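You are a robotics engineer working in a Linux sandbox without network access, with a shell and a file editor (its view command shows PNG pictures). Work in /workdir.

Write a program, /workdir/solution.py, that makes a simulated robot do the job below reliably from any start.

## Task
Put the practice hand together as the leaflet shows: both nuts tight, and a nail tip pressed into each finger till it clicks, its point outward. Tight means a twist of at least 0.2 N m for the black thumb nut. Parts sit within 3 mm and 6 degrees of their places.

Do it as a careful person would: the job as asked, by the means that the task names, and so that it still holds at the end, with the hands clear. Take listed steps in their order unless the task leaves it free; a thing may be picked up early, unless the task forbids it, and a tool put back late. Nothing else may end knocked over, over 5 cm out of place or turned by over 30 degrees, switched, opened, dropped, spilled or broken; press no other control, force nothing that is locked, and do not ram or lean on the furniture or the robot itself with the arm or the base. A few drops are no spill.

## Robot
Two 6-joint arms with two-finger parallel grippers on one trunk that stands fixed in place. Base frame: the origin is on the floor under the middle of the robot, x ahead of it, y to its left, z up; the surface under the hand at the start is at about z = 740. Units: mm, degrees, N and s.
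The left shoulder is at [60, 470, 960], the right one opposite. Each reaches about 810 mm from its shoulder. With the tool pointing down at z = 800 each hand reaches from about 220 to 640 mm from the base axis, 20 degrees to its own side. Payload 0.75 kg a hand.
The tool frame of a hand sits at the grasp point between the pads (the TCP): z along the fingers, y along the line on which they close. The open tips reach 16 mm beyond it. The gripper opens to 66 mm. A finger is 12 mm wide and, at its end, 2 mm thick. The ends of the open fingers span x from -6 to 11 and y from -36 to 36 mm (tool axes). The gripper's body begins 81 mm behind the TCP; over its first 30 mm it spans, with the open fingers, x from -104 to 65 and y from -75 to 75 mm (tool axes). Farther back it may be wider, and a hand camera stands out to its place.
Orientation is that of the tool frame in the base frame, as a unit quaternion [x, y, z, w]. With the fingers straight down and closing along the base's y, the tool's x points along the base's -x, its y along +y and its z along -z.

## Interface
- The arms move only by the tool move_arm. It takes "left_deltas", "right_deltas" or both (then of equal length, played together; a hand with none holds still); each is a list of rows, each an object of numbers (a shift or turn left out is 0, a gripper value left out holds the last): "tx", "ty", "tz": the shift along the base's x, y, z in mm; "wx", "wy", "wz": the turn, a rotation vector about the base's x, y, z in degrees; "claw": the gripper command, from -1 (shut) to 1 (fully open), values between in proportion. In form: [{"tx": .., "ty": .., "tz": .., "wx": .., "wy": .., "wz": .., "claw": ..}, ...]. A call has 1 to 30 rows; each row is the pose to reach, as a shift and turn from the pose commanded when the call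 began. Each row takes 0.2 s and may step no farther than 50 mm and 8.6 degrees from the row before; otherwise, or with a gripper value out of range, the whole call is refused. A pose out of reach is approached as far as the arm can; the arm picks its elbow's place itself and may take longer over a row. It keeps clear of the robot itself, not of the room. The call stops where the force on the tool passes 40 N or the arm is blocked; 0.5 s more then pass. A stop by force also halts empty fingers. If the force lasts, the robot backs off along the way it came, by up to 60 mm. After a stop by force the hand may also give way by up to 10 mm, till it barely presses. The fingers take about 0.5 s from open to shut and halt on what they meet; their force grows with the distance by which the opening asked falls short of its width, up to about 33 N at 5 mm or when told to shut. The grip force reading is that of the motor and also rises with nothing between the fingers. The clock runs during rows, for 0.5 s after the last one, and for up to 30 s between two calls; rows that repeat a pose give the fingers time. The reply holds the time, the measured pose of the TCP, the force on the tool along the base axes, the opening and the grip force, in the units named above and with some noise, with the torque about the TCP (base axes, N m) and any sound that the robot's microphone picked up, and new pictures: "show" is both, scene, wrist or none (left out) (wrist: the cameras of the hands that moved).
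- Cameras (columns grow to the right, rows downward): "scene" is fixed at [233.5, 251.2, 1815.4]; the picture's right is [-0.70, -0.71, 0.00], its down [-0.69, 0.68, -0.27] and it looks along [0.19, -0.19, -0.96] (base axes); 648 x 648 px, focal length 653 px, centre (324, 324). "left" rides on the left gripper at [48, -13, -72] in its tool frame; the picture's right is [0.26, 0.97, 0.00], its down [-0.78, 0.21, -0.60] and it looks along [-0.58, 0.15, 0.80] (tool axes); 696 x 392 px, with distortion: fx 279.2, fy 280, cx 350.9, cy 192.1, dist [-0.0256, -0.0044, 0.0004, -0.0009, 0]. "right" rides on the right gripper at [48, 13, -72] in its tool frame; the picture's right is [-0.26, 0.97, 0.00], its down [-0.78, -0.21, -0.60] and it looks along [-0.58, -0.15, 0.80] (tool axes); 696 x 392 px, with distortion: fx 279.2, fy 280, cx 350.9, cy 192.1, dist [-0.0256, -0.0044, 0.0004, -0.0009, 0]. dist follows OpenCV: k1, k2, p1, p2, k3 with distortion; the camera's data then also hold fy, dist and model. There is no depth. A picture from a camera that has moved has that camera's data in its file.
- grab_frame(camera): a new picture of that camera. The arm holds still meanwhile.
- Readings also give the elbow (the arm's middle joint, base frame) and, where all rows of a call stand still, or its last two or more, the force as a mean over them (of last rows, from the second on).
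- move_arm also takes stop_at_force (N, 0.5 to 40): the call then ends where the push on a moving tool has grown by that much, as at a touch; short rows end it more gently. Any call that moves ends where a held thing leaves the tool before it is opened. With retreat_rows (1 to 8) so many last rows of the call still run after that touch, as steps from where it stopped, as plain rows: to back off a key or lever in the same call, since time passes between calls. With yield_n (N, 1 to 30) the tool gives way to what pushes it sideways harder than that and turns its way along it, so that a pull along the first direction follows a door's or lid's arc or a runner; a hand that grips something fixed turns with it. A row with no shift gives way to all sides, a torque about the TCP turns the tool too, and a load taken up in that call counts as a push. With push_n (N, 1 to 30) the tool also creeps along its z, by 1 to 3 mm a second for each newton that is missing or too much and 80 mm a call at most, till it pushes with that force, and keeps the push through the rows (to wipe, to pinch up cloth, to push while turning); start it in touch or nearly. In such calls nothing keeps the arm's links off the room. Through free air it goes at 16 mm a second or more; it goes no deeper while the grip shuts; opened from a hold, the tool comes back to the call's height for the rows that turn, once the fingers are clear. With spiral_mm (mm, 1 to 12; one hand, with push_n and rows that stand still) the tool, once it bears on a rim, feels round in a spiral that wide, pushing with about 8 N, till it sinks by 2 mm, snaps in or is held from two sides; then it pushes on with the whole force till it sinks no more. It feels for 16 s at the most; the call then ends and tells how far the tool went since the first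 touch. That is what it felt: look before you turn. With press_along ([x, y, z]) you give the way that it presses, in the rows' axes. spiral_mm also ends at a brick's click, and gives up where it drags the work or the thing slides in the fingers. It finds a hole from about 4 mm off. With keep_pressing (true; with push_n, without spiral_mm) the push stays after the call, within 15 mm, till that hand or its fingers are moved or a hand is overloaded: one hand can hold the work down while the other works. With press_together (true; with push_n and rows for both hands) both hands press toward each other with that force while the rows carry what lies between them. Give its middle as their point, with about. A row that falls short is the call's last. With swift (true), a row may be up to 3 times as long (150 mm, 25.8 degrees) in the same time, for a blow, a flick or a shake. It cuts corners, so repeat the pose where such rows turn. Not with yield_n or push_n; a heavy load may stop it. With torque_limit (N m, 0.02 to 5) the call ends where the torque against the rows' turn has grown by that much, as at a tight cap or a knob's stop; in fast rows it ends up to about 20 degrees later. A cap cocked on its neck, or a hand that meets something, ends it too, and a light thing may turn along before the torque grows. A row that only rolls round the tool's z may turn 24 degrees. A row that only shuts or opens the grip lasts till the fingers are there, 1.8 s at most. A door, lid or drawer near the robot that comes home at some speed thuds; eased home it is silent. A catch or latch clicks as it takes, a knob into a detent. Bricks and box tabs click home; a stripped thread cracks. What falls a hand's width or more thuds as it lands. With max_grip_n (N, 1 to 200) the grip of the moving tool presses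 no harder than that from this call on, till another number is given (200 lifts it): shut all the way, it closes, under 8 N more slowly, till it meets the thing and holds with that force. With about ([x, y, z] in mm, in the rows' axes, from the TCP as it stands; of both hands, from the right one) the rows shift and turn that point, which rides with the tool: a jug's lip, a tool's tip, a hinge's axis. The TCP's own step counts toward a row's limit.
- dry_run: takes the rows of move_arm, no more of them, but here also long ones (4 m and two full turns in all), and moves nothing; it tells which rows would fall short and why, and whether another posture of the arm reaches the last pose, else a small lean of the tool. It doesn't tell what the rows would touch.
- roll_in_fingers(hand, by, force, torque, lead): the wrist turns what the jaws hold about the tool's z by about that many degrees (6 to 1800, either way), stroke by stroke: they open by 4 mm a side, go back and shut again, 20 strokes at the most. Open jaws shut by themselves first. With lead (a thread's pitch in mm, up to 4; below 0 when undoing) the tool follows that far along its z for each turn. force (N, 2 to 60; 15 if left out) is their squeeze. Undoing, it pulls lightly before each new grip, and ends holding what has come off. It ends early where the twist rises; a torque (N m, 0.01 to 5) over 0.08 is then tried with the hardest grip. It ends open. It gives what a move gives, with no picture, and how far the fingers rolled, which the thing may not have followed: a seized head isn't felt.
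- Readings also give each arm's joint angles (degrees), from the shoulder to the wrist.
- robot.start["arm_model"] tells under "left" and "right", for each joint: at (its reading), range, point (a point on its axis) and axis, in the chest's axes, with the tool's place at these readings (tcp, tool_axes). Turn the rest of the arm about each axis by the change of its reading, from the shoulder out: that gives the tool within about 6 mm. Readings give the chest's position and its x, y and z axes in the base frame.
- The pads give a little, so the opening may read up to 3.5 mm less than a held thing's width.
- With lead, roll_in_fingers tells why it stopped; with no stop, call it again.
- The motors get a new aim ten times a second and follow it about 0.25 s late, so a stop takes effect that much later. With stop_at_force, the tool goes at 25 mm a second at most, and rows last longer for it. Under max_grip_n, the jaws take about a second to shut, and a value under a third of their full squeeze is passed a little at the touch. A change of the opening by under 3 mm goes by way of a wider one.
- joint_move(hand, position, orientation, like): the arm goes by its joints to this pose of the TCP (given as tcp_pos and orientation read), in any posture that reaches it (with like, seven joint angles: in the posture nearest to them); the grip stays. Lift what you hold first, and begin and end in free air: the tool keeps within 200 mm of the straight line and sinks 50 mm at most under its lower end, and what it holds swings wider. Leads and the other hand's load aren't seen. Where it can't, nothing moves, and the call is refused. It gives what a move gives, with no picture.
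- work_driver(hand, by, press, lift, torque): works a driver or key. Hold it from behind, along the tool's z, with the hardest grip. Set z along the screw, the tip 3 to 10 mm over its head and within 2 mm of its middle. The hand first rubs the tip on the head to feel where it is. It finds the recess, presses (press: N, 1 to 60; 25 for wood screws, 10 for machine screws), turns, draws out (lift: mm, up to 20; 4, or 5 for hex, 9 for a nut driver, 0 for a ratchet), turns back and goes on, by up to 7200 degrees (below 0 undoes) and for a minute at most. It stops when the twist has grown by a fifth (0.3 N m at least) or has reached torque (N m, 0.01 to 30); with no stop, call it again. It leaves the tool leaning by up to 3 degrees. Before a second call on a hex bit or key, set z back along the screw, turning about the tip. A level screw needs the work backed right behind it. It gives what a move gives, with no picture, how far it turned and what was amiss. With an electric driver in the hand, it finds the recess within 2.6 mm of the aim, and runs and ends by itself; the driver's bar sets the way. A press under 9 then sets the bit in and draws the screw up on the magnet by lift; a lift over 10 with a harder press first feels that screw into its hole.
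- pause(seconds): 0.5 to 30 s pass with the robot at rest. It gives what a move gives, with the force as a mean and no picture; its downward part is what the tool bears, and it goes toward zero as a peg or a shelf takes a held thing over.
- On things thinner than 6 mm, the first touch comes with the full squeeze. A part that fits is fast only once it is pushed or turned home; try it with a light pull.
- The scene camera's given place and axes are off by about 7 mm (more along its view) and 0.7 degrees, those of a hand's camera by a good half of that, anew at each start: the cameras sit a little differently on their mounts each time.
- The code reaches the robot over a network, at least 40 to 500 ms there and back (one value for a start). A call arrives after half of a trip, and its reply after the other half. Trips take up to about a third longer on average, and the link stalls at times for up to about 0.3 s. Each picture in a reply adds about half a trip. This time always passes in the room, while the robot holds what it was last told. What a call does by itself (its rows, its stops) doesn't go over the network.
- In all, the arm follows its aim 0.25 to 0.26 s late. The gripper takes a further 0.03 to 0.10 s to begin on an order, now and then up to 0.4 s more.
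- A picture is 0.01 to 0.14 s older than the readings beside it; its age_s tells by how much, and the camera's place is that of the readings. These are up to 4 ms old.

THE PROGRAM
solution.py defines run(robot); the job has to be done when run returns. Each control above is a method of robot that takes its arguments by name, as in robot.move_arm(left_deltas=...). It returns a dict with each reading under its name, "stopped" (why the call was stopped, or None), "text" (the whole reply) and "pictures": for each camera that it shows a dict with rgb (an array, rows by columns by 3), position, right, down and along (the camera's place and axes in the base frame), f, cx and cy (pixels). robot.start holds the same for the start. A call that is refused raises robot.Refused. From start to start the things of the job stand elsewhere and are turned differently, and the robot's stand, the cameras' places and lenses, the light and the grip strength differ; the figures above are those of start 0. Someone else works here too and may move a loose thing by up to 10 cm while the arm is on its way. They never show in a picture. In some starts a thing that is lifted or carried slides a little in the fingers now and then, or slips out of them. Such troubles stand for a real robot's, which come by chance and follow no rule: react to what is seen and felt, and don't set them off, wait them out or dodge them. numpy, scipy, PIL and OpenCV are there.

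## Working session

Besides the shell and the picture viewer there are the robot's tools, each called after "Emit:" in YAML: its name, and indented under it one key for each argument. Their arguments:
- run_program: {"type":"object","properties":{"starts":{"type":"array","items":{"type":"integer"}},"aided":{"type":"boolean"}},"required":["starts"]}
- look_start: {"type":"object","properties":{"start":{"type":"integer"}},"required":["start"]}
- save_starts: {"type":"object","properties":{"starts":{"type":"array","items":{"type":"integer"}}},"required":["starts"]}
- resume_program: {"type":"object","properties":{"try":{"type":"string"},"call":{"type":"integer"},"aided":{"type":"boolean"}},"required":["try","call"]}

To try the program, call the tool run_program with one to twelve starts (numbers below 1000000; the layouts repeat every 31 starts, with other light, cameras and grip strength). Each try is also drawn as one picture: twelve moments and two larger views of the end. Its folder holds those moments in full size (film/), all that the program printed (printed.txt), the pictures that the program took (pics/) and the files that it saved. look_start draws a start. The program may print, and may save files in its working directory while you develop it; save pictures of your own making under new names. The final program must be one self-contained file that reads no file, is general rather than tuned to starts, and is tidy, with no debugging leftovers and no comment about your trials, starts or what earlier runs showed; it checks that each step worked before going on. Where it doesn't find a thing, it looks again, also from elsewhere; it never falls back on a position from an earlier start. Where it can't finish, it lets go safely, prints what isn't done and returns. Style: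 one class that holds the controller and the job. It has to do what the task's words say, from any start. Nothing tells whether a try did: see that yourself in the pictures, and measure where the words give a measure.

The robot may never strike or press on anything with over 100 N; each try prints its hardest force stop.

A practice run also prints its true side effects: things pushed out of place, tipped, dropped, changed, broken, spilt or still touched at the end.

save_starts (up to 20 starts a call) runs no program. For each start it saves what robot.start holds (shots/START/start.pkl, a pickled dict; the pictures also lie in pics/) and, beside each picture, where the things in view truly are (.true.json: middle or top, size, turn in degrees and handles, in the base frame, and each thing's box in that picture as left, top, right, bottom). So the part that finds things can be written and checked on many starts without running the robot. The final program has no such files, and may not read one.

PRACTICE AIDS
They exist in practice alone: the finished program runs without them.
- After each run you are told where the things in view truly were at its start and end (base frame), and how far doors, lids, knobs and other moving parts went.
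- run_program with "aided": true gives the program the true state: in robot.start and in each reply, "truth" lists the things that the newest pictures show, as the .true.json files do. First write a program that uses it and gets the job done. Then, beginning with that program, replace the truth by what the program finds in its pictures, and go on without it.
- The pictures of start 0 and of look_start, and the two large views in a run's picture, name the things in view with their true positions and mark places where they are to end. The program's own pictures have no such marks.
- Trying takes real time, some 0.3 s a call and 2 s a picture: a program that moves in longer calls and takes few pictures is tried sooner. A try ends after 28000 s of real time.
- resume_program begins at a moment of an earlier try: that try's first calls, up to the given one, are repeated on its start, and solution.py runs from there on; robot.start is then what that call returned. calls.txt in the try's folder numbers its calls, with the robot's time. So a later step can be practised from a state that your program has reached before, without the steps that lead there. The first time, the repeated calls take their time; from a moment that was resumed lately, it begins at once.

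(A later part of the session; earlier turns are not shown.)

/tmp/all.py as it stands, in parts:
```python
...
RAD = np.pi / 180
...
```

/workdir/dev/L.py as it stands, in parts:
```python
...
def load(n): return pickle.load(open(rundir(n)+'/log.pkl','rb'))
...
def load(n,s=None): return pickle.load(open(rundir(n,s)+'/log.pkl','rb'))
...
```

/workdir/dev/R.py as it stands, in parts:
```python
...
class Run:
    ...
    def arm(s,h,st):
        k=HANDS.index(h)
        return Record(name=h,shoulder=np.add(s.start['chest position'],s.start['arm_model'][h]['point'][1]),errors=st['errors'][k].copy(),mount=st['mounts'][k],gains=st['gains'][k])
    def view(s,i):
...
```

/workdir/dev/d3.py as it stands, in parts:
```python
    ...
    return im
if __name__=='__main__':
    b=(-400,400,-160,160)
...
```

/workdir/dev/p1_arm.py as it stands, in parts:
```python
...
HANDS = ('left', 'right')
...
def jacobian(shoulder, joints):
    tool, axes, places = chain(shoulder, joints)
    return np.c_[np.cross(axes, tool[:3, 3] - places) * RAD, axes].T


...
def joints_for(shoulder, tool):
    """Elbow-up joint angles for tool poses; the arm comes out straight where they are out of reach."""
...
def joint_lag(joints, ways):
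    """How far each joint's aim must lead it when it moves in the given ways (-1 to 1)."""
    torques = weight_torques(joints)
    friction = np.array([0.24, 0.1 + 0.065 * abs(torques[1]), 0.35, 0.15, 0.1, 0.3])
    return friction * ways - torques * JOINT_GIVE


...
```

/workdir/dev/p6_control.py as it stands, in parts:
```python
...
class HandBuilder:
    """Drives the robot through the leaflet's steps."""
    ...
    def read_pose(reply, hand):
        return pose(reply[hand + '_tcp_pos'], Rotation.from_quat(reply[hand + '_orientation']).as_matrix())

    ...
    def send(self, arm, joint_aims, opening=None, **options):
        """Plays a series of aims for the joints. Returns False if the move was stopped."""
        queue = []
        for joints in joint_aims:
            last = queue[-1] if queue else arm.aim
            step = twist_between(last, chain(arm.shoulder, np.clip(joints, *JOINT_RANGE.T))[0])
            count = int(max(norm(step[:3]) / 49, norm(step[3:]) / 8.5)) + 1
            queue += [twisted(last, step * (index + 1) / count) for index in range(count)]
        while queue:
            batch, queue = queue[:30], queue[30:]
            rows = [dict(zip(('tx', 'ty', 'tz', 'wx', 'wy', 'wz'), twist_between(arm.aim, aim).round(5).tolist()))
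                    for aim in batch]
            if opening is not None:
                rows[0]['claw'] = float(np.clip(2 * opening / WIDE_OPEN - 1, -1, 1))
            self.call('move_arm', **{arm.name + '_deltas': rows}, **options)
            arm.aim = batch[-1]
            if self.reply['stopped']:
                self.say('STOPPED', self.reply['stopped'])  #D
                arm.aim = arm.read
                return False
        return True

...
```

```bash
cd /workdir && for s in 23 85 116 54; do echo == $s; grep -v "found\|calibrated" runs/011_start$s/trace.txt | cut -c1-260; done; grep -c found runs/011_start*/trace.txt
```

```text
== 23
[45 98] STEP rear riser 0.01
[45 98]  left [0. 0. 8.] 0
[48 131] track riser 0.78 178 [0.65 -0.3 -0.17 0.06 0.04 0.53] [0.21 0.14 0.35 0.39 0.39 2.39]
[51 135] track riser 0.81 212 [0.08 0.02 -0.37 -0.05 -0. -0.22] [0.2 0.11 0.22 0.33 0.35 1.74]
[55 138] settle [1.07 1.56 1.66 3.11] [2.42 -0.86 1.45 -0.06 -0.15 0.12]
[56 140] closed 25.0 33.1 [2.83 -0.41 0.22 0.05 -0.29 0.5]
[58 142] track riser 0.81 153 [-0.18 0.11 0.48 -0. -0.15 -0.08] [0.21 0.22 0.25 0.68 0.4 1.28]
[60 146] track riser 0.96 153 [-0.07 0.12 0.11 0.22 0.09 -0.11] [0.19 0.13 0.23 0.49 0.47 1.29]
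[60 146] track rest 0.99 138 [0.88 0.23 -0.34 -0.02 -0.04 0.06] [0.08 0.1 0.16 0.09 0.1 0.08]
[66 152] settle [5.39 5.46 4.61 1.49 1.34 0.87] [0.08 0.04 -0.31 0.4 0.19 0.43]
[67 152] track riser 0.96 152 [-0.08 0.02 0.08 -0.05 0.11 -0.19] [0.17 0.13 0.22 0.47 0.44 1.3]
[67 152] track rest 0.98 133 [-0.48 -0.36 0.13 -0.02 0.02 -0.01] [0.08 0.09 0.14 0.09 0.1 0.08]
[75 159] settle [1.99 5.32 2.87 2.46 2.3 5.62 2.59 2.98] [0.14 -0.47 1.28 1.58 0.17 0.98]
[75 159] above [0.04 -0.03 64.22] [5.9 -6.8 -1.6]
[76 161] down 59.5 [-0.65 -0.22 59.59] [-4. 5.1 1.5]
[77 162] track riser 0.98 152 [-0.02 -0.01 -0. 0.03 0.04 -0.06] [0.16 0.13 0.23 0.46 0.42 1.3]
[77 162] seen 59.5 [-0.64 -0.25 59.59] [0.07 0.14 -0.13]
[78 166] down -1 [0.43 0.2 -0.13] [1.2 0.5 4.8]
[79 166] track riser 0.96 75 [0.01 0. 0.01 0.19 -0.12 0.01] [0.37 0.32 0.38 0.79 0.71 1.36]
[79 166] seen -1 [0.43 0.21 -0.13] [0.35 -0.21 0.2]
[84 172] track rest 0.97 162 [0.41 0.12 0.13 -0.02 -0.04 -0.02] [0.08 0.08 0.12 0.08 0.07 0.08]
[84 172] track riser 0.96 110 [0.02 -0.28 -0.13 0.09 -0.19 0.09] [0.39 0.35 0.5 0.97 0.86 1.93]
[84 172] final [0.02 -0.28 -0.13 0.09 -0.19 -0.]
[84 172] STEP front riser 0.47
[84 172]  left [0. 0. 8.] 18
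[86 177] track riser 0.95 182 [1.24 0.13 -0.33 0.03 0.04 0.89] [0.28 0.11 0.33 0.34 0.32 2.6]
[89 180] track riser 0.98 225 [0.25 -0.15 -0.32 0.03 0.01 0.4] [0.2 0.08 0.17 0.27 0.24 1.89]
[93 184] settle [5.44 8.23 5.51 1.8] [-0.11 1.21 -0.52 0.49 -0.37 0.46]
[94 185] closed 26.1 33.2 [-0.49 0.19 -0.6 0.25 -0.37 0.54]
[96 187] track riser 0.97 161 [0.22 0.06 0.2 0.27 -0.11 0.16] [0.21 0.11 0.18 0.45 0.32 1.32]
[97 190] STOPPED stopped in row 9 (left hand): the held thing left the tool; the commanded pose is now the measured one
[98 191] track riser 0.4 96 [0.44 -3.5 0. 0.66 -0.84 0.54] [0.46 0.4 0.52 1.26 1.04 5.97]
[108 209] settle [30.19 29.25 21.88 12.56 5.19 4.35 4.55 3.75] [0.7 -0.16 0.61 1.13 -0.12 1.78]
[109 210] track riser 0.19 87 [-0.11 0.24 -0.13 0.03 -0.1 -0.03] [0.38 0.42 0.43 1.86 1.63 1.49]
[109 210] track rest 0.99 169 [-0.14 -0.07 -0.09 -0.05 -0. 0.07] [0.1 0.18 0.15 0.08 0.08 0.08]
[117 217] settle [2.73 3.77 7.26 4.78 5.04 9.17 5.56 6.01] [0.2 0.15 -0.63 1.63 0.35 1.5]
[117 217] above [0.82 -0.05 66.19] [1.5 -1.3 0.8]
[118 218] down 59.5 [0.8 5.84 65.47] [-5.4 5.1 -0.3]
[119 219] track riser 0.47 63 [5.48 -1.67 -0.01 -0.16 0.03 -2.16] [0.42 0.39 0.52 1.76 1.6 5.12]
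[119 219] seen 59.5 [0.81 5.94 65.37] [-0.79 -0.56 0.43]
[120 224] down -1 [-2.45 18.18 15.43] [4.6 0.1 8.5]
[121 224] track riser 0.56 59 [0.38 -0.48 0.38 0.18 0.12 -0.05] [0.38 0.36 0.41 1.74 1.64 1.47]
[121 224] seen -1 [-1.95 18.54 15.41] [-1.95 -1.43 1.66]
== 85
[45 106] STEP rear riser 0.01
[45 106]  left [0. 0. 8.] 0
[48 139] track riser 0.76 168 [0.63 -0.35 0.42 -0.01 -0.09 -0.12] [0.23 0.15 0.39 0.4 0.4 2.63]
[51 143] track riser 0.75 220 [-0.4 0.08 -0.38 -0.05 0.09 -0.05] [0.22 0.12 0.26 0.36 0.37 1.92]
[55 148] settle [4.46 4.58 1.18 1.46] [0.03 0.09 -0.32 0.14 0.34 0.2]
[56 149] closed 25.0 30.9 [0.66 -0.58 -0.43 -0.04 0.13 -0.3]
[58 151] track riser 0.78 152 [-0.38 0.01 -0.14 -0.12 0.22 -0.16] [0.24 0.26 0.31 0.81 0.46 1.33]
[60 156] track riser 0.95 153 [0.08 -0.12 -0.29 -0.21 0.19 -0.22] [0.18 0.13 0.28 0.5 0.47 1.35]
[60 156] track rest 0.98 121 [0.29 -0.23 0.06 0.01 0.03 -0.07] [0.08 0.1 0.16 0.11 0.11 0.08]
[69 166] settle [8.62 1.97 2.17 4.57 2.65 1.79 2.01 2.01] [1.08 -1.04 1.08 -0.09 -0.45 0.2]
[70 166] track riser 0.94 154 [0.07 -0.01 -0.16 0.04 -0.03 -0.16] [0.17 0.13 0.29 0.48 0.44 1.35]
[70 166] track rest 0.98 114 [0.25 0.24 0.24 0.01 0.01 0.07] [0.08 0.1 0.16 0.14 0.1 0.09]
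[78 175] settle [4.32 4.45 2.79 2.03 1.77 1.81 2.22 3.14] [-1.24 0.27 -0.68 0.23 -0.81 -0.61]
[78 175] above [0.47 0.97 66.19] [-5.3 5. -0.4]
[79 176] down 59.5 [-1.17 1.21 63.09] [2.1 -2.2 11.2]
[80 177] track riser 0.93 153 [-0.02 -0.03 0. 0.01 0.03 -0.19] [0.2 0.13 0.28 0.48 0.47 1.35]
[80 177] seen 59.5 [-0.92 1.38 63.05] [-0.01 -0.35 0.4]
[81 182] down -1 [5.91 5.84 6.17] [6.1 -5.8 4.6]
[82 183] track riser 0.34 90 [-2.91 -1.5 -0.11 0.63 0.87 0.92] [0.57 0.4 0.46 1.13 1.28 4.92]
[82 183] seen -1 [5.81 5.74 5.17] [-1.12 -1.48 -0.]
== 116
[45 97] STEP rear riser 0.01
[45 97]  left [0. 0. 8.] 0
[48 129] track riser 0.76 155 [0.76 0.33 -0.22 0.01 0.04 0.3] [0.24 0.14 0.4 0.4 0.39 2.66]
[51 133] track riser 0.76 199 [0.37 -0.35 -0.19 -0. -0.01 -0.14] [0.24 0.11 0.29 0.36 0.36 2.]
[51 133] settle [0.88] [0.01 -0.39 -0.35 0.06 0.13 -0.15]
[52 134] closed 26.5 30.2 [0.32 -0.39 0.14 -0.07 0.03 -0.15]
[54 136] track riser 0.78 146 [-0.09 0.15 -0.2 -0.04 -0.05 -0.07] [0.26 0.24 0.3 0.82 0.49 1.37]
[56 140] track riser 0.96 145 [0.09 -0.07 -0.24 -0.01 0.16 -0.16] [0.19 0.14 0.3 0.54 0.48 1.37]
[56 140] track rest 0.99 142 [0.87 0.12 0.01 -0.06 0.04 0.07] [0.08 0.11 0.16 0.09 0.11 0.07]
[65 148] settle [3.16 4.59 3.7 1.88 2.46 3.22 3.54 2.6] [0.72 -1.66 1.28 0.55 0.45 1.4]
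[66 149] track riser 0.97 145 [0.06 -0.01 -0.11 -0. -0.02 -0.07] [0.19 0.15 0.28 0.52 0.48 1.35]
[66 149] track rest 0.98 134 [0.05 0.02 0.01 0.02 0.02 0.01] [0.08 0.11 0.15 0.09 0.1 0.07]
[74 156] settle [3.88 2.9 2.6 5.53 2.5 4.41 4.87 7.47] [-0.37 0.91 -2.34 1.78 1.12 0.67]
[74 156] above [1.55 0.87 67.77] [4.4 -5.1 -2.2]
[75 158] down 59.5 [-0.43 2.02 63.58] [-4.6 5.9 3.4]
[76 159] track riser 0.95 145 [-0.05 -0.03 0.01 -0.09 0.13 -0.08] [0.19 0.15 0.29 0.53 0.48 1.36]
[76 159] seen 59.5 [-0.3 2.06 63.59] [-0.19 -0.15 -0.1]
[77 163] down -1 [6.17 6.65 5.48] [4.4 -3. 4.4]
[78 164] track riser 0.42 72 [-0.13 -0.08 -0.07 -0.48 -0.76 0.02] [0.47 0.37 0.43 1.25 1.27 1.48]
[78 164] seen -1 [6.17 6.56 4.98] [-1.37 -1.48 0.01]
== 54
[45 99] STEP rear riser 0.46
[45 99]  left [0. 0. 8.] 18
[48 135] track riser 0.93 166 [0.92 0.26 -0.3 -0.02 0.14 -0.12] [0.33 0.13 0.37 0.35 0.34 2.94]
[51 138] track riser 0.99 210 [0.16 -0.11 -0.02 0.01 -0. -0.04] [0.24 0.1 0.21 0.29 0.26 2.14]
[55 142] settle [3.31 2.95 3.65 2.32] [-0.6 -1.01 -0.38 -0.23 -0.13 -0.03]
[56 143] closed 25.2 33.1 [-1.37 -0.9 -1.67 -0.32 -0.14 -0.15]
[58 145] track riser 0.93 145 [1.58 0.04 1.49 -0.17 0.91 0.05] [0.26 0.13 0.21 0.52 0.42 1.38]
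[60 150] track riser 0.99 145 [-0.02 -0.09 0.11 -0.51 -0.29 0.12] [0.23 0.16 0.2 0.43 0.38 1.34]
[60 150] track rest 0.98 158 [0.78 0.1 -0.19 0.14 -0.06 -0.01] [0.09 0.12 0.15 0.08 0.1 0.07]
[63 153] settle [2.83 2.84 0.28] [-0.07 0. 0.13 -0.07 0.02 0.02]
[64 154] track riser 0.99 145 [-0.06 -0.08 0.05 -0.3 -0.08 0.06] [0.22 0.16 0.19 0.43 0.38 1.35]
[64 154] track rest 0.98 139 [-0.01 0.06 -0.06 0.04 -0.01 -0.04] [0.08 0.11 0.14 0.07 0.1 0.08]
[64 154] settle [0.98] [0.16 0.18 -0.09 0.27 0.09 -0.02]
[64 154] above [0.12 0.05 65.6] [-0.3 0.5 1.4]
[65 156] down 59.5 [0.3 0.12 59.08] [0.6 -0.6 1.3]
[66 156] track riser 0.98 145 [-0.03 0.11 0.01 0.33 0.15 0.08] [0.24 0.16 0.2 0.43 0.38 1.35]
[66 156] seen 59.5 [0.18 -0. 58.89] [0.09 0.03 0.07]
[67 160] down -1 [-0.37 0.38 0.39] [1.3 -0.8 2.3]
[68 161] track riser 0.98 71 [-0.02 0.05 -0.02 0.25 0.06 0.06] [0.42 0.32 0.31 0.6 0.52 1.43]
[68 161] seen -1 [-0.42 0.37 0.18] [0.32 -0.3 -0.12]
[73 167] track rest 0.97 155 [-0.01 -0.43 0.07 -0.02 0.05 0.02] [0.07 0.1 0.11 0.08 0.07 0.1]
[73 167] track riser 0.92 100 [0.24 0.45 -0.02 -0.12 0.06 0.11] [0.56 0.4 0.51 0.68 0.66 2.15]
[73 167] final [0.24 0.45 -0.02 -0.12 0.06 -0.]
[73 167] STEP front riser 99
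[73 167] STEP bolster 3.38
[73 167]  left [-22. 0. 14.] 20
[75 170] track bolster 0.95 241 [0.66 0.82 -1.44 0.47 0.14 0.23] [0.21 0.13 0.34 0.35 0.3 0.16]
[78 174] track bolster 0.95 257 [0.45 -0.37 -0.09 -0.06 -0.05 -0.18] [0.18 0.07 0.19 0.33 0.22 0.11]
[82 178] settle [1.46 3.86 3.69 1.84] [-0.09 -1.3 -1.5 -0.08 0.14 -0.03]
[83 179] closed 49.0 33.1 [0.64 -2.7 -2.19 -0.43 0.06 0.01]
[85 182] track bolster 0.97 212 [-1.28 -0.76 0.2 -0.67 0.36 1.13] [0.22 0.09 0.23 0.6 0.29 0.12]
[87 189] track bolster 0.98 213 [0.31 0.22 0.43 -0.31 -0.16 0.14] [0.17 0.07 0.2 0.48 0.28 0.11]
[96 198] settle [5.73 2.83 4.16 7.71 2.75 3.24 2.31 3.15] [0.18 1.6 -1.1 -0.22 -0.68 -0.03]
[97 198] track bolster 0.98 212 [0.06 -0.03 0.1 -0.39 0.04 0.01] [0.17 0.07 0.2 0.47 0.28 0.12]
[105 205] settle [6.47 2.02 2.04 4.64 4.32 2.34 2.71 3.48] [0.72 -0.5 0.63 -0.55 -1.07 0.24]
[105 205] above [-1.22 0.75 12.32] [-6.4 9.8 0.2]
[106 207] down 7.5 [-0.71 -0.21 6.28] [6.6 -11.1 -3.4]
[107 208] track bolster 0.98 211 [0.34 0. 0.27 -0.5 -0.63 0.25] [0.17 0.07 0.21 0.45 0.28 0.11]
[107 208] seen 7.5 [-0.37 -0.23 6.65] [-0.33 -0.79 0.17]
[108 209] down -1 [-1.41 -0.23 -0.78] [-6.5 9.4 3.3]
[109 210] track bolster 0.98 211 [0.19 0.05 0.32 -0.31 -0.6 0.22] [0.17 0.07 0.21 0.45 0.28 0.11]
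[109 210] seen -1 [-1.13 -0.24 -0.47] [-0.4 -0.45 -0.03]
[114 216] track rest 0.98 85 [-0.44 0.09 0.09 -0. 0.02 -0.16] [0.25 0.2 0.29 0.12 0.12 0.12]
[114 216] track bolster 0.98 249 [-0.32 -0.21 -1.59 -0.72 -0.39 -0.05] [0.22 0.1 0.42 0.7 0.42 0.16]
[114 216] final [-0.32 -0.21 -1.59 -0.72 -0.39 -0.05]
[114 216] STEP palm shell 99
[114 216] STEP domed shell 99
[114 216] STEP rear nut 0.07
[114 216]  left [-2.7 0.72 6.] 0
[116 222] track nut 0.81 143 [1.71 0.35 -0.62 0.24 0.31 1.38] [0.37 0.16 0.45 1.03 0.96 3.16]
[119 226] track nut 0.56 186 [0.42 -0.43 0.12 -0.07 -0.29 0.61] [0.38 0.14 0.37 0.84 0.74 2.69]
[123 230] settle [1.75 3.12 2.57 2.76] [-1.67 0.23 -0.59 0.29 -0.62 0.29]
[124 231] closed 23.4 32.8 [-1.5 0.64 -0.69 0.52 -0.66 0.18]
[126 234] track nut 0.53 132 [0.92 0.1 0.2 -0.99 -0.68 -0.02] [0.31 0.18 0.37 0.9 0.9 1.44]
[128 237] track nut 0.59 132 [0.33 0.21 -0.25 0.3 -0.83 0.21] [0.23 0.16 0.4 0.79 1.01 1.43]
[128 237] track rest 0.99 126 [0.2 0.64 0.04 -0.02 0.02 0.13] [0.08 0.1 0.17 0.1 0.11 0.07]
[137 246] settle [7.12 9.51 4.87 4.04 1.63 5.07 1.44 3.22] [0.57 -0.78 0.23 0.86 0.35 0.45]
[138 246] track nut 0.62 132 [0.39 0.04 -0.18 0.35 -1.24 0.15] [0.2 0.15 0.39 0.75 0.96 1.42]
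[138 246] track rest 0.99 118 [0.01 -0.15 -0.3 0.02 -0. 0.1] [0.08 0.1 0.16 0.1 0.1 0.08]
[146 253] settle [3.13 3.26 4.58 6.01 4.4 3.2 5.86 2.78] [0.67 -0.96 -0.43 1.44 1.37 0.51]
[146 253] above [-0.43 -0.08 15.9] [4.1 -4.4 -1.4]
[147 255] down 9.5 [-1.32 0.33 11.56] [-5.9 4.6 3.6]
[148 256] track nut 0.63 132 [0.16 -0.03 -0.16 0.22 -0.71 0.02] [0.18 0.15 0.4 0.79 0.95 1.4]
[148 256] seen 9.5 [-1.38 0.7 11.4] [0.1 -0.85 -0.1]
[149 258] down -1 [-0.14 2.04 10.88] [-8.3 7.1 14.9]
[150 258] track nut 0.65 133 [0.03 -0.03 -0.12 0.13 -0.17 0.07] [0.19 0.15 0.39 0.8 0.92 1.4]
[150 258] seen -1 [1.74 3.09 4.23] [-0.45 -0.89 0.2]
[151 347] ROLL None ['fingers rolled: 207.0', 'strokes: 5'] [1.18 2.8 12.22] 66.0
[153 349] nut at 0.72 [0.13 -0.5 4.17 0.23 0.28 -0.05]
[154 421] ROLL None ['fingers rolled: 3.0', 'strokes: 3'] [2.03 2.54 -14.16] 66.0
[156 422] nut at 0.72 [0.37 -0.02 4.99 0.08 0.35 0.11]
[157 490] ROLL the grip shut on nothing ['fingers rolled: 1.0', 'strokes: 1', 'stopped: the grip shut on nothing'] [2.2 3.52 -31.01] 14.5
[159 492] nut at 0.79 [0.13 0.08 5.02 0.02 0.4 0.05]
[164 498] track rest 0.96 170 [-0.03 -0.66 0.24 -0.03 0.11 -0.56] [0.16 0.1 0.19 0.09 0.12 0.08]
[164 498] track nut 0.51 189 [-4.5 2.21 0.83 -0.21 -0.38 -0.57] [0.34 0.2 0.38 1.09 1.17 4.15]
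[164 498] final [-4.5 2.21 0.83 -0.21 -0.38 -0.]
[164 498] STEP front nut 50
runs/011_start116/trace.txt:17
runs/011_start23/trace.txt:18
runs/011_start54/trace.txt:15
runs/011_start85/trace.txt:18
```

```bash
cd /workdir/dev && cat > t2.py <<'E'
from R import *
def dump(n,s,a,b,h='left'):
    r=Run(n,s); k=HANDS.index(h); sh=r.arm(h,r.cal).shoulder
    pq=pa=None
    for i in range(a,b):
        l=r.log[i]; q=joints_for(sh,HandBuilder.read_pose(l['reply'],h)); aim=joints_for(sh,l['aims'][k])
        if pq is not None: print(i+1,'daim',' '.join(f'{x:5.2f}' for x in aim-pa),'| dq',' '.join(f'{x:5.2f}' for x in q-pq),'| aim-q-sag',' '.join(f'{x:5.2f}' for x in aim-q-joint_lag(q,0)))
        pq,pa=q,aim
    print(q,joint_lag(q,1)-joint_lag(q,0),joint_lag(q,0))
if __name__=='__main__':
    dump(11,116,54,76); dump(11,23,56,76)
E
python3 t2.py
```

```text
56 daim -22.17 13.97 -39.16  0.45 26.20  5.83 | dq  0.00  0.03 -0.05 -0.00  0.02  0.00 | aim-q-sag  0.20  0.87 -1.09  0.03  0.55  0.74
57 daim  0.00 -0.00  0.00 -0.00 -0.00 -0.00 | dq  0.45  0.83  0.47 -0.04 -1.48  0.38 | aim-q-sag -0.25  0.04 -1.56  0.07  2.03  0.36
58 daim  0.54  0.77  1.51 -0.24 -1.90 -0.06 | dq  0.01  0.20  0.07 -0.04 -0.16  0.01 | aim-q-sag  0.28  0.61 -0.12 -0.12  0.29  0.29
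59 daim -0.00 -0.00  0.00 -0.00 -0.49  0.10 | dq  0.01  0.01 -0.09 -0.02 -0.43  0.01 | aim-q-sag  0.26  0.60 -0.03 -0.10  0.23  0.37
60 daim  0.09 -1.53  0.00 -0.00 -0.10  0.17 | dq  0.09 -0.36  0.33 -0.06  0.12  0.63 | aim-q-sag  0.26 -0.57 -0.35 -0.03  0.01 -0.08
61 daim  0.08 -0.38  0.71 -0.00 -0.00  0.27 | dq  0.01 -0.04  0.06  0.01 -0.01 -0.36 | aim-q-sag  0.33 -0.90  0.29 -0.04  0.02  0.54
62 daim  0.00 -0.03  0.00 -0.00 -0.13 -1.10 | dq  0.06 -0.13  0.21 -0.22 -0.17 -0.38 | aim-q-sag  0.28 -0.80  0.08  0.18  0.05 -0.18
63 daim  0.00 -0.04 -0.00 -0.17 -0.19 -0.00 | dq -0.01 -0.03 -0.08 -0.04 -0.43  1.02 | aim-q-sag  0.29 -0.81  0.16  0.06  0.30 -1.20
64 daim  0.00 -0.07  0.00 -0.00 -0.26  1.40 | dq -0.01 -0.09  0.54  0.07 -0.30  0.31 | aim-q-sag  0.29 -0.79 -0.38 -0.01  0.35 -0.10
65 daim  0.00 -0.00  0.38 -0.00 -0.00  0.69 | dq -0.00 -0.10  0.15  0.22  0.04  0.27 | aim-q-sag  0.30 -0.69 -0.15 -0.23  0.31  0.32
66 daim -0.00 -0.25  0.00 -0.00 -0.44 -0.00 | dq  0.04  0.05 -0.14 -0.17  0.15  0.01 | aim-q-sag  0.25 -0.99 -0.01 -0.07 -0.28  0.31
67 daim  0.00 -0.00  0.00 -0.00  0.00 -0.00 | dq  0.01 -0.11  0.15  0.01 -0.27 -0.87 | aim-q-sag  0.25 -0.88 -0.15 -0.07 -0.01  1.18
68 daim -0.00  0.06  0.00 -0.10 -0.16 -1.42 | dq  0.01  0.03 -0.08 -0.00  0.05  0.01 | aim-q-sag  0.24 -0.85 -0.07 -0.18 -0.22 -0.25
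69 daim  0.00  0.00  0.00 -0.15 -0.18 -0.00 | dq  0.04 -0.07  0.07 -0.53 -0.59 -0.01 | aim-q-sag  0.19 -0.78 -0.14  0.21  0.20 -0.24
70 daim  0.00  0.00  0.00 -0.17 -0.13 -0.00 | dq -0.06  0.02  0.40  0.46 -0.25  0.35 | aim-q-sag  0.25 -0.80 -0.54 -0.42  0.32 -0.59
71 daim  0.00  0.00  0.56  0.38  0.00  1.10 | dq  0.04  0.00  0.07  0.02  0.19 -0.32 | aim-q-sag  0.21 -0.81 -0.05 -0.07  0.12  0.83
72 daim  0.00 -0.15 -0.00 -0.00 -0.00 -1.02 | dq -0.03 -0.05 -0.01  0.12  0.12 -0.23 | aim-q-sag  0.24 -0.90 -0.04 -0.19  0.01  0.03
73 daim  0.00 -0.24  0.00 -0.26 -0.42 -0.00 | dq  0.02 -0.44  0.02 -0.29 -0.71  0.18 | aim-q-sag  0.22 -0.71 -0.06 -0.15  0.31 -0.15
74 daim  0.00 -0.17  0.00 -0.16 -0.22 -0.00 | dq -0.03 -0.03  0.05 -0.06  0.08  0.35 | aim-q-sag  0.25 -0.85 -0.11 -0.25  0.02 -0.50
75 daim  0.00 -0.00  0.56 -0.00  0.00  1.21 | dq -0.01  1.56 -2.00  0.65  2.23 -0.82 | aim-q-sag  0.26 -2.40  2.45 -0.90 -2.24  1.53
76 daim -0.63  3.35 -2.52  0.82  2.02 -1.97 | dq  0.00  0.03 -0.05 -0.00  0.02  0.00 | aim-q-sag -0.36  0.92 -0.02 -0.08 -0.24 -0.44
[-45.34  38.89  73.23   3.76  66.27  -2.09] [0.24 0.64 0.35 0.15 0.1  0.3 ] [ 0.   -1.16 -0.43  0.03 -0.1  -0.01]
58 daim -0.14 -3.22 -0.56 -0.37  3.91  0.66 | dq  0.01 -0.02 -0.03 -0.00  0.04  0.01 | aim-q-sag -0.30 -0.59 -0.67  0.23  0.60 -0.08
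59 daim  0.00  0.00  0.00 -0.00  0.00  0.00 | dq -21.63 13.21 -38.93  0.79 26.56 -8.78 | aim-q-sag 21.33 -13.53 38.38 -0.58 -25.98  8.71
60 daim -21.26 14.25 -39.27  0.54 26.36 -8.78 | dq  0.00  0.03 -0.05 -0.00  0.02  0.00 | aim-q-sag  0.07  0.69 -0.84 -0.04  0.36 -0.08
61 daim  0.00 -0.00  0.00 -0.00 -0.00  0.00 | dq  0.46  0.65  0.65 -0.62 -1.95  0.57 | aim-q-sag -0.39  0.05 -1.49  0.59  2.32 -0.65
62 daim  0.68  0.76  1.66 -0.68 -2.42  0.86 | dq  0.06  0.33  0.04  0.53 -0.04  0.00 | aim-q-sag  0.23  0.47  0.12 -0.62 -0.05  0.21
63 daim  0.00  0.00 -0.00  0.74 -0.16 -0.84 | dq  0.02 -0.17  0.05 -0.65 -0.50 -0.50 | aim-q-sag  0.21  0.64  0.07  0.76  0.30 -0.12
64 daim  0.00 -1.61  0.00 -0.76 -0.23 -0.11 | dq  0.03 -0.11  0.20  0.27 -0.12  0.79 | aim-q-sag  0.17 -0.86 -0.13 -0.26  0.18 -1.02
65 daim  0.00  0.00  0.35  0.52  0.00  1.19 | dq -0.01  0.07 -0.14  0.06  0.21 -0.03 | aim-q-sag  0.18 -0.93  0.36  0.20 -0.03  0.20
66 daim  0.00 -0.12  0.00 -0.02 -0.00  0.00 | dq -0.01 -0.27  0.17 -0.02 -0.16 -0.00 | aim-q-sag  0.19 -0.78  0.19  0.20  0.13  0.20
67 daim  0.00 -0.11  0.00 -0.00 -0.00 -0.70 | dq  0.00 -0.02 -0.01 -0.00  0.03  0.00 | aim-q-sag  0.19 -0.87  0.20  0.20  0.10 -0.50
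68 daim  0.00 -0.00  0.00 -0.00  0.00  0.00 | dq  0.05  0.00  0.49  0.09 -0.32 -0.87 | aim-q-sag  0.14 -0.88 -0.29  0.11  0.42  0.38
69 daim  0.00  1.64  0.00 -0.00  0.00 -0.75 | dq  0.00 -0.11 -0.11 -0.44 -0.34  0.94 | aim-q-sag  0.14  0.87 -0.18  0.55  0.77 -1.32
70 daim  0.00 -1.83  0.00 -0.64 -0.82  1.55 | dq -0.02 -0.30  0.64 -0.01 -0.60  0.07 | aim-q-sag  0.16 -0.66 -0.83 -0.07  0.55  0.16
71 daim  0.15 -0.00  0.60 -0.00 -0.00  0.21 | dq -0.01 -0.09  0.22  0.05 -0.24 -0.04 | aim-q-sag  0.32 -0.58 -0.45 -0.13  0.80  0.41
72 daim  0.10  0.00  0.00 -0.00  0.00  0.26 | dq  0.24  0.06 -0.16 -0.10  0.55  0.55 | aim-q-sag  0.18 -0.63 -0.29 -0.03  0.24  0.11
73 daim  0.09  0.00 -0.00 -0.00  0.00  0.13 | dq  0.02 -0.04  0.02 -0.44 -0.52  0.30 | aim-q-sag  0.24 -0.59 -0.30  0.41  0.76 -0.06
74 daim  0.00  0.00  0.00 -0.46 -0.68  0.00 | dq -0.03  0.05  0.19  0.05 -0.34 -0.01 | aim-q-sag  0.27 -0.64 -0.49 -0.10  0.42 -0.05
75 daim  0.00  0.00  0.44 -0.00  0.00  0.59 | dq  0.02 -0.01  0.09 -0.05  0.02  0.25 | aim-q-sag  0.25 -0.63 -0.15 -0.04  0.40  0.29
76 daim  0.00  0.00  0.14 -0.00  0.00  0.26 | dq -0.39  1.24 -1.33  1.07  1.40 -1.66 | aim-q-sag  0.63 -1.86  1.32 -1.12 -1.01  2.21
[-45.26  38.96  74.04   3.07  65.96  -1.2 ] [0.24 0.64 0.35 0.15 0.1  0.3 ] [ 0.   -1.16 -0.43  0.02 -0.09 -0.  ]
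```

```bash
cd /workdir/dev && sed -i "s/aim=joints_for(sh,l\['aims'\]\[k\])/aim=joints_for(sh,r.log[i+1]['aims'][k])/" t2.py && python3 t2.py
```

```text
56 daim  0.00 -0.00  0.00 -0.00 -0.00 -0.00 | dq  0.00  0.03 -0.05 -0.00  0.02  0.00 | aim-q-sag  0.20  0.87 -1.09  0.03  0.55  0.74
57 daim  0.54  0.77  1.51 -0.24 -1.90 -0.06 | dq  0.45  0.83  0.47 -0.04 -1.48  0.38 | aim-q-sag  0.29  0.81 -0.05 -0.17  0.13  0.30
58 daim -0.00 -0.00  0.00 -0.00 -0.49  0.10 | dq  0.01  0.20  0.07 -0.04 -0.16  0.01 | aim-q-sag  0.28  0.61 -0.12 -0.12 -0.21  0.39
59 daim  0.09 -1.53  0.00 -0.00 -0.10  0.17 | dq  0.01  0.01 -0.09 -0.02 -0.43  0.01 | aim-q-sag  0.35 -0.92 -0.03 -0.10  0.13  0.55
60 daim  0.08 -0.38  0.71 -0.00 -0.00  0.27 | dq  0.09 -0.36  0.33 -0.06  0.12  0.63 | aim-q-sag  0.34 -0.94  0.35 -0.03  0.01  0.19
61 daim  0.00 -0.03  0.00 -0.00 -0.13 -1.10 | dq  0.01 -0.04  0.06  0.01 -0.01 -0.36 | aim-q-sag  0.33 -0.93  0.29 -0.04 -0.11 -0.55
62 daim  0.00 -0.04 -0.00 -0.17 -0.19 -0.00 | dq  0.06 -0.13  0.21 -0.22 -0.17 -0.38 | aim-q-sag  0.28 -0.84  0.08  0.01 -0.14 -0.18
63 daim  0.00 -0.07  0.00 -0.00 -0.26  1.40 | dq -0.01 -0.03 -0.08 -0.04 -0.43  1.02 | aim-q-sag  0.29 -0.88  0.16  0.06  0.05  0.21
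64 daim  0.00 -0.00  0.38 -0.00 -0.00  0.69 | dq -0.01 -0.09  0.54  0.07 -0.30  0.31 | aim-q-sag  0.29 -0.79 -0.00 -0.01  0.35  0.59
65 daim -0.00 -0.25  0.00 -0.00 -0.44 -0.00 | dq -0.00 -0.10  0.15  0.22  0.04  0.27 | aim-q-sag  0.30 -0.94 -0.15 -0.23 -0.13  0.32
66 daim  0.00 -0.00  0.00 -0.00  0.00 -0.00 | dq  0.04  0.05 -0.14 -0.17  0.15  0.01 | aim-q-sag  0.25 -0.99 -0.01 -0.07 -0.28  0.31
67 daim -0.00  0.06  0.00 -0.10 -0.16 -1.42 | dq  0.01 -0.11  0.15  0.01 -0.27 -0.87 | aim-q-sag  0.25 -0.82 -0.15 -0.18 -0.17 -0.24
68 daim  0.00  0.00  0.00 -0.15 -0.18 -0.00 | dq  0.01  0.03 -0.08 -0.00  0.05  0.01 | aim-q-sag  0.24 -0.85 -0.07 -0.33 -0.40 -0.25
69 daim  0.00  0.00  0.00 -0.17 -0.13 -0.00 | dq  0.04 -0.07  0.07 -0.53 -0.59 -0.01 | aim-q-sag  0.19 -0.78 -0.14  0.04  0.07 -0.24
70 daim  0.00  0.00  0.56  0.38  0.00  1.10 | dq -0.06  0.02  0.40  0.46 -0.25  0.35 | aim-q-sag  0.25 -0.80  0.02 -0.05  0.32  0.50
71 daim  0.00 -0.15 -0.00 -0.00 -0.00 -1.02 | dq  0.04  0.00  0.07  0.02  0.19 -0.32 | aim-q-sag  0.21 -0.95 -0.05 -0.07  0.12 -0.20
72 daim  0.00 -0.24  0.00 -0.26 -0.42 -0.00 | dq -0.03 -0.05 -0.01  0.12  0.12 -0.23 | aim-q-sag  0.24 -1.15 -0.04 -0.44 -0.41  0.03
73 daim  0.00 -0.17  0.00 -0.16 -0.22 -0.00 | dq  0.02 -0.44  0.02 -0.29 -0.71  0.18 | aim-q-sag  0.22 -0.89 -0.06 -0.31  0.10 -0.15
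74 daim  0.00 -0.00  0.56 -0.00  0.00  1.21 | dq -0.03 -0.03  0.05 -0.06  0.08  0.35 | aim-q-sag  0.25 -0.85  0.45 -0.25  0.02  0.71
75 daim -0.63  3.35 -2.52  0.82  2.02 -1.97 | dq -0.01  1.56 -2.00  0.65  2.23 -0.82 | aim-q-sag -0.36  0.95 -0.07 -0.08 -0.22 -0.44
76 daim -0.00 -0.00  0.00 -0.00  0.00 -0.00 | dq  0.00  0.03 -0.05 -0.00  0.02  0.00 | aim-q-sag -0.36  0.92 -0.02 -0.08 -0.24 -0.44
[-45.34  38.89  73.23   3.76  66.27  -2.09] [0.24 0.64 0.35 0.15 0.1  0.3 ] [ 0.   -1.16 -0.43  0.03 -0.1  -0.01]
58 daim  0.00  0.00  0.00 -0.00  0.00  0.00 | dq  0.01 -0.02 -0.03 -0.00  0.04  0.01 | aim-q-sag -0.30 -0.59 -0.67  0.23  0.60 -0.08
59 daim -21.26 14.25 -39.27  0.54 26.36 -8.78 | dq -21.63 13.21 -38.93  0.79 26.56 -8.78 | aim-q-sag  0.07  0.72 -0.89 -0.04  0.39 -0.08
60 daim  0.00 -0.00  0.00 -0.00 -0.00  0.00 | dq  0.00  0.03 -0.05 -0.00  0.02  0.00 | aim-q-sag  0.07  0.69 -0.84 -0.04  0.36 -0.08
61 daim  0.68  0.76  1.66 -0.68 -2.42  0.86 | dq  0.46  0.65  0.65 -0.62 -1.95  0.57 | aim-q-sag  0.29  0.80  0.16 -0.09 -0.09  0.21
62 daim  0.00  0.00 -0.00  0.74 -0.16 -0.84 | dq  0.06  0.33  0.04  0.53 -0.04  0.00 | aim-q-sag  0.23  0.47  0.12  0.11 -0.22 -0.62
63 daim  0.00 -1.61  0.00 -0.76 -0.23 -0.11 | dq  0.02 -0.17  0.05 -0.65 -0.50 -0.50 | aim-q-sag  0.21 -0.97  0.07  0.01  0.07 -0.23
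64 daim  0.00  0.00  0.35  0.52  0.00  1.19 | dq  0.03 -0.11  0.20  0.27 -0.12  0.79 | aim-q-sag  0.17 -0.86  0.22  0.26  0.18  0.17
65 daim  0.00 -0.12  0.00 -0.02 -0.00  0.00 | dq -0.01  0.07 -0.14  0.06  0.21 -0.03 | aim-q-sag  0.18 -1.05  0.36  0.18 -0.03  0.20
66 daim  0.00 -0.11  0.00 -0.00 -0.00 -0.70 | dq -0.01 -0.27  0.17 -0.02 -0.16 -0.00 | aim-q-sag  0.19 -0.89  0.19  0.20  0.13 -0.50
67 daim  0.00 -0.00  0.00 -0.00  0.00  0.00 | dq  0.00 -0.02 -0.01 -0.00  0.03  0.00 | aim-q-sag  0.19 -0.87  0.20  0.20  0.10 -0.50
68 daim  0.00  1.64  0.00 -0.00  0.00 -0.75 | dq  0.05  0.00  0.49  0.09 -0.32 -0.87 | aim-q-sag  0.14  0.76 -0.29  0.11  0.42 -0.38
69 daim  0.00 -1.83  0.00 -0.64 -0.82  1.55 | dq  0.00 -0.11 -0.11 -0.44 -0.34  0.94 | aim-q-sag  0.14 -0.96 -0.18 -0.08 -0.05  0.23
70 daim  0.15 -0.00  0.60 -0.00 -0.00  0.21 | dq -0.02 -0.30  0.64 -0.01 -0.60  0.07 | aim-q-sag  0.31 -0.66 -0.22 -0.07  0.55  0.37
71 daim  0.10  0.00  0.00 -0.00  0.00  0.26 | dq -0.01 -0.09  0.22  0.05 -0.24 -0.04 | aim-q-sag  0.42 -0.58 -0.45 -0.13  0.80  0.66
72 daim  0.09  0.00 -0.00 -0.00  0.00  0.13 | dq  0.24  0.06 -0.16 -0.10  0.55  0.55 | aim-q-sag  0.26 -0.63 -0.29 -0.03  0.24  0.24
73 daim  0.00  0.00  0.00 -0.46 -0.68  0.00 | dq  0.02 -0.04  0.02 -0.44 -0.52  0.30 | aim-q-sag  0.24 -0.59 -0.30 -0.04  0.08 -0.06
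74 daim  0.00  0.00  0.44 -0.00  0.00  0.59 | dq -0.03  0.05  0.19  0.05 -0.34 -0.01 | aim-q-sag  0.27 -0.64 -0.05 -0.10  0.42  0.54
75 daim  0.00  0.00  0.14 -0.00  0.00  0.26 | dq  0.02 -0.01  0.09 -0.05  0.02  0.25 | aim-q-sag  0.25 -0.63 -0.01 -0.04  0.40  0.55
76 daim -0.99  2.69 -1.73  1.35  1.29 -2.84 | dq -0.39  1.24 -1.33  1.07  1.40 -1.66 | aim-q-sag -0.36  0.83 -0.42  0.23  0.27 -0.62
[-45.26  38.96  74.04   3.07  65.96  -1.2 ] [0.24 0.64 0.35 0.15 0.1  0.3 ] [ 0.   -1.16 -0.43  0.02 -0.09 -0.  ]
```

```bash
cd /workdir/dev && cat > t3.py <<'E'
from R import *
def rows(n,s,h='left'):
    L=load(n,s); log=L['log']; st=L['start']; k=HANDS.index(h); sh=np.add(st['chest position'],st['arm_model'][h]['point'][1])
    out=[]
    for i in range(1,len(log)-1):
        l=log[i]
        if l['control']!='move_arm' or l['reply']['stopped'] or l['aims'][k] is None: continue
        q=joints_for(sh,HandBuilder.read_pose(l['reply'],h)); aim=joints_for(sh,log[i+1]['aims'][k])
        pq=joints_for(sh,HandBuilder.read_pose(log[i-1]['reply'],h)); pa=joints_for(sh,l['aims'][k])
        J=jacobian(sh,q); tau=-(np.array(l['reply'][h+'_force'])@J[:3]/RAD/1000+np.array(l['reply'][h+'_moment'])@J[3:])
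        out.append(Record(i=i+1,q=q,dq=q-pq,da=aim-pa,e=aim-q-joint_lag(q,0),tau=tau,J=J))
    return out
if __name__=='__main__':
  for s in (116,23):
    for r in rows(11,s):
        if 56<r.i<75: print(r.i,'e',r.e,'tau',r.tau,'cart da',r.J@r.da)
E
python3 t3.py
```

```text
57 e [ 0.29  0.81 -0.05 -0.17  0.13  0.3 ] tau [ 0.06  0.93  0.23  0.01 -0.24  0.04] cart da [  0.52   5.07 -14.27   0.08   0.46   0.58]
58 e [ 0.28  0.61 -0.12 -0.12 -0.21  0.39] tau [ 0.26 -0.57 -1.39  0.21 -0.91  0.04] cart da [ 1.15 -1.29  0.04 -0.35 -0.33 -0.13]
59 e [ 0.35 -0.92 -0.03 -0.1   0.13  0.55] tau [ 0.53 -0.26  1.76  0.13  1.51  0.04] cart da [ 2.95 -1.88 13.81 -1.15 -1.13 -0.09]
60 e [ 0.34 -0.94  0.35 -0.03  0.01  0.19] tau [ 0.26 -0.25  2.    0.09  1.62  0.09] cart da [-1.69  2.72 -0.12  0.25  0.24 -0.19]
61 e [ 0.33 -0.93  0.29 -0.04 -0.11 -0.55] tau [ 0.33 -0.23  1.67  0.05  1.46 -0.09] cart da [ 0.36 -0.38  0.27 -0.18 -0.13  1.09]
62 e [ 0.28 -0.84  0.08  0.01 -0.14 -0.18] tau [ 0.17 -0.46  0.71 -0.1   0.71 -0.11] cart da [ 0.13 -0.9   0.34 -0.27 -0.05  0.05]
63 e [ 0.29 -0.88  0.16  0.06  0.05  0.21] tau [ 0.32 -0.4   1.58  0.08  1.4   0.06] cart da [ 0.71 -0.75  0.68 -0.14 -0.22 -1.41]
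64 e [ 0.29 -0.79 -0.   -0.01  0.35  0.59] tau [-0.01 -0.13  2.2  -0.01  1.71  0.07] cart da [-1.45  1.47 -1.87  0.31  0.27 -0.69]
65 e [ 0.3  -0.94 -0.15 -0.23 -0.13  0.32] tau [ 0.21 -1.49 -0.64  0.12  0.11  0.05] cart da [ 1.4  -1.48  2.28 -0.5  -0.48 -0.03]
66 e [ 0.25 -0.99 -0.01 -0.07 -0.28  0.31] tau [ 0.26 -1.68 -0.77  0.12  0.06  0.04] cart da [-0.  0. -0.  0.  0.  0.]
67 e [ 0.25 -0.82 -0.15 -0.18 -0.17 -0.24] tau [ 0.34 -1.28 -0.79  0.03 -0.12 -0.1 ] cart da [ 0.05 -0.54 -0.57 -0.23 -0.01  1.45]
68 e [ 0.24 -0.85 -0.07 -0.33 -0.4  -0.25] tau [ 0.44 -1.1  -0.78  0.08 -0.18 -0.08] cart da [ 0.07 -0.78 -0.   -0.23 -0.02  0.05]
69 e [ 0.19 -0.78 -0.14  0.04  0.07 -0.24] tau [ 0.39 -0.67  1.22  0.06  1.16 -0.03] cart da [-0.08 -0.68 -0.   -0.2   0.02  0.06]
70 e [ 0.25 -0.8   0.02 -0.05  0.32  0.5 ] tau [0.61 0.2  2.4  0.22 1.78 0.08] cart da [-1.32  3.01 -2.74  0.72  0.15 -1.24]
71 e [ 0.21 -0.95 -0.05 -0.07  0.12 -0.2 ] tau [-0.38 -0.71  0.87 -0.22  1.06 -0.08] cart da [ 0.21 -0.21  1.31 -0.17 -0.11  1.02]
72 e [ 0.24 -1.15 -0.04 -0.44 -0.41  0.03] tau [-0.32 -1.64 -1.1  -0.17 -0.18 -0.09] cart da [ 0.76 -1.96  2.21 -0.64 -0.29  0.08]
73 e [ 0.22 -0.89 -0.06 -0.31  0.1  -0.15] tau [ 0.09 -0.38  1.56 -0.05  1.36 -0.04] cart da [ 0.39 -1.14  1.59 -0.39 -0.17  0.05]
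74 e [ 0.25 -0.85  0.45 -0.25  0.02  0.71] tau [ 0.24 -0.31  1.55  0.07  1.39  0.06] cart da [-2.15  2.17 -2.81  0.49  0.38 -1.2 ]
57 e [-0.29 -0.61 -0.69  0.22  0.64 -0.07] tau [ 0.27 -1.23 -0.3   0.15  0.27  0.07] cart da [-0.62 -1.27 23.66 -0.05  0.18 -0.41]
58 e [-0.3  -0.59 -0.67  0.23  0.6  -0.08] tau [ 0.18 -1.07 -0.5   0.13  0.09  0.05] cart da [-0.  0. -0.  0.  0. -0.]
59 e [ 0.07  0.72 -0.89 -0.04  0.39 -0.08] tau [ 0.3   0.01 -1.09  0.19 -0.91  0.01] cart da [ -66.91 -198.69   65.32    1.27   -0.12  -11.27]
60 e [ 0.07  0.69 -0.84 -0.04  0.36 -0.08] tau [-0.38  0.17 -0.84 -0.11 -0.79 -0.  ] cart da [-0.  0. -0.  0.  0. -0.]
61 e [ 0.29  0.8   0.16 -0.09 -0.09  0.21] tau [-0.16  0.73  0.45 -0.09 -0.01  0.05] cart da [  1.14   4.28 -14.9   -0.43   0.49  -0.03]
62 e [ 0.23  0.47  0.12  0.11 -0.22 -0.62] tau [-0.38 -0.07 -1.11 -0.11 -0.8  -0.05] cart da [ 2.1   1.21  0.13  0.32 -0.62  0.55]
63 e [ 0.21 -0.97  0.07  0.01  0.07 -0.23] tau [-0.2  -1.02  1.08 -0.19  1.27 -0.05] cart da [ 1.1  -4.55 14.41 -1.8  -0.8   0.38]
64 e [ 0.17 -0.86  0.22  0.26  0.18  0.17] tau [-0.02 -0.47  1.87  0.09  1.64  0.09] cart da [-0.14  2.52 -1.65  0.65 -0.08 -1.39]
65 e [ 0.18 -1.05  0.36  0.18 -0.03  0.2 ] tau [ 0.38 -0.48  1.1   0.18  1.14  0.06] cart da [ 0.13 -0.2   1.05 -0.09 -0.07  0.01]
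66 e [ 0.19 -0.89  0.19  0.2   0.13 -0.5 ] tau [ 0.06  0.19  2.16 -0.05  1.57 -0.03] cart da [ 0.16 -0.16  1.01 -0.12 -0.09  0.7 ]
67 e [ 0.19 -0.87  0.2   0.2   0.1  -0.5 ] tau [ 0.43 -0.27  1.95  0.11  1.64 -0.07] cart da [-0.  0.  0.  0.  0. -0.]
68 e [ 0.14  0.76 -0.29  0.11  0.42 -0.38] tau [-0.09 -0.3  -0.89 -0.08 -0.54 -0.01] cart da [ -2.35   2.35 -14.72   1.12   1.15   0.75]
69 e [ 0.14 -0.96 -0.18 -0.08 -0.05  0.23] tau [ 0.25 -0.26  0.98  0.05  0.84  0.04] cart da [ 3.11 -6.07 16.54 -2.23 -1.44 -1.33]
70 e [ 0.31 -0.66 -0.22 -0.07  0.55  0.37] tau [ 0.14 -0.16  1.95  0.07  1.55  0.06] cart da [-1.42  3.3  -2.99  0.44  0.43 -0.06]
71 e [ 0.42 -0.58 -0.45 -0.13  0.8   0.66] tau [ 0.28 -0.05  2.23  0.11  1.73  0.07] cart da [ 0.64  0.65 -0.    0.01  0.   -0.15]
72 e [ 0.26 -0.63 -0.29 -0.03  0.24  0.24] tau [-0.16 -1.25  0.29  0.03  0.79  0.08] cart da [ 0.54  0.56 -0.    0.01  0.   -0.04]
73 e [ 0.24 -0.59 -0.3  -0.04  0.08 -0.06] tau [ 0.35 -0.35  0.94  0.04  0.85  0.  ] cart da [ 0.63 -2.7   0.05 -0.78 -0.18  0.15]
74 e [ 0.27 -0.64 -0.05 -0.1   0.42  0.54] tau [0.36 0.   2.06 0.18 1.6  0.07] cart da [-1.72  1.71 -2.18  0.34  0.31 -0.59]
```

```bash
cd /workdir/dev && cat e5.py; sed -n 1,62p base0.py | cut -c1-220 | tail -35
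```

```text
def run(robot):
    b=HandBuilder(robot); log=[]
    L,R=b.arms
    for a in b.arms: b.reset_aim(a)
    def go(a,T,**kw): return b.follow(a,steps_along(sweep(a.shoulder,a.tool,T),35)+[T],**kw)
    go(L,pose([330,500,900],tool_axes(30,-10))); T0=pose([420,-100,870],tool_axes(20,10))
    a=R; sh=a.shoulder
    def test(name,step,n=14):
        go(a,shifted(T0,[0,0,10])); go(a,T0); rec=[]
        for k in range(n):
            step(); rec.append(np.r_[twist_between(a.aim,a.read)[:3],np.array(b.reply['right_joint angles'])[[0,1,3,4,5,6]]-joints_for(sh,a.aim)])
        rec=np.array(rec); log.append((name,rec)); print(name,rec[4:].std(0),round(b.reply['time_s']))
    def jq(d): return chain(sh,joints_for(sh,a.aim)+d)[0]
    e5=np.eye(6)[4]*0.3
    def jm(T):
        a.aim=T; b.call('joint_move',hand=a.name,position=T[:3,3].tolist(),orientation=Rotation.from_matrix(T[:3,:3]).as_quat().tolist(),like=b.reply['right_joint angles'])
    test('hold',lambda:b.send(a,[a.aim]))
    test('pause',lambda:b.call('pause',seconds=0.5))
    for nm,f in (('j5',lambda s=1:jq(e5*s)),('z',lambda s=1:shifted(a.aim,[0,0,-s]))):
        test(nm+' 1row',lambda:b.send(a,[f()]))
        test(nm+' ramp',lambda:b.send(a,[f(.25),f(.5),f(.75),f()]))
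        test(nm+' hold',lambda:b.send(a,[f()]*4))
        test(nm+' saf',lambda:b.send(a,[f()],stop_at_force=30))
        test(nm+' jm',lambda:jm(f()))
    test('tiny',lambda:b.send(a,[shifted(a.aim,[0,0,-.05])]))
    test('j5 big',lambda:b.send(a,[jq(-e5*5)]))
    pickle.dump(log,open('log.pkl','wb'))
    def __init__(s,robot):
        s.r=robot; s.last=robot.start
        s.cmd={h:s.read(h) for h in('left','right')}
        s.log=[dict(robot.start,tag='start',cmd=dict(s.cmd))]
    def read(s,h): return np.array(s.last[h+'_tcp_pos'],float),Rot.from_quat(s.last[h+'_orientation']).as_matrix()
    def rec(s,r,tag):
        s.last=r; s.log.append(dict(r,tag=tag,cmd=dict(s.cmd))); return r
    def rows(s,h,poses,claw=None,tag='',**kw):
        p0,R0=s.cmd[h]
        rows=[dict(zip(['tx','ty','tz','wx','wy','wz'],map(float,np.r_[p-p0,rv(R@R0.T)]))) for p,R in poses]
        if claw is not None:
            for r in rows: r['claw']=claw
        r=s.r.move_arm(**{h+'_deltas':rows},**kw); s.cmd[h]=poses[-1]
        return s.rec(r,tag)
    def go(s,h,p,R=None,step=35,hold=2,quiet=False,**kw):
        p0,R0=s.cmd[h]; p=np.array(p,float)
        if R is None: R=R0
        q=ik(h,p,R)
        if q is None or q[2]<22 or (q<LIM[:,0]+2).any() or (q>LIM[:,1]-2).any():
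            print('unreachable',h,p,q); return None
        w=rv(R@R0.T)
        n=int(max(np.linalg.norm(p-p0)/step,np.linalg.norm(w)/7.5))+1
        w0=p0-R0[:,2]*HAND; w1=p-R[:,2]*HAND
        poses=[]
        for i in range(n+hold):
            f=min(1,(i+1)/n); Ri=ex(w*f)@R0
            poses.append((p0+(p-p0)*f,Ri))
        t=time.time()
        while len(poses)>30:
            s.rows(h,poses[:20]); poses=poses[20:]
        r=s.rows(h,poses,**kw)
        pr,Rr=s.read(h)
        if not quiet or r['stopped']: print('go',kw.get('tag',''),h,p.round(1),'err',np.round(pr-p,1),np.round(rv(Rr@R.T),2),r['stopped'],r[h+'_force'],'w',r[h+'_gripper_width'],'t',r['time_s'],'wall',round(time.time()-t
        return r
    def save(s): pickle.dump(s.log,open('log.pkl','wb'))
```

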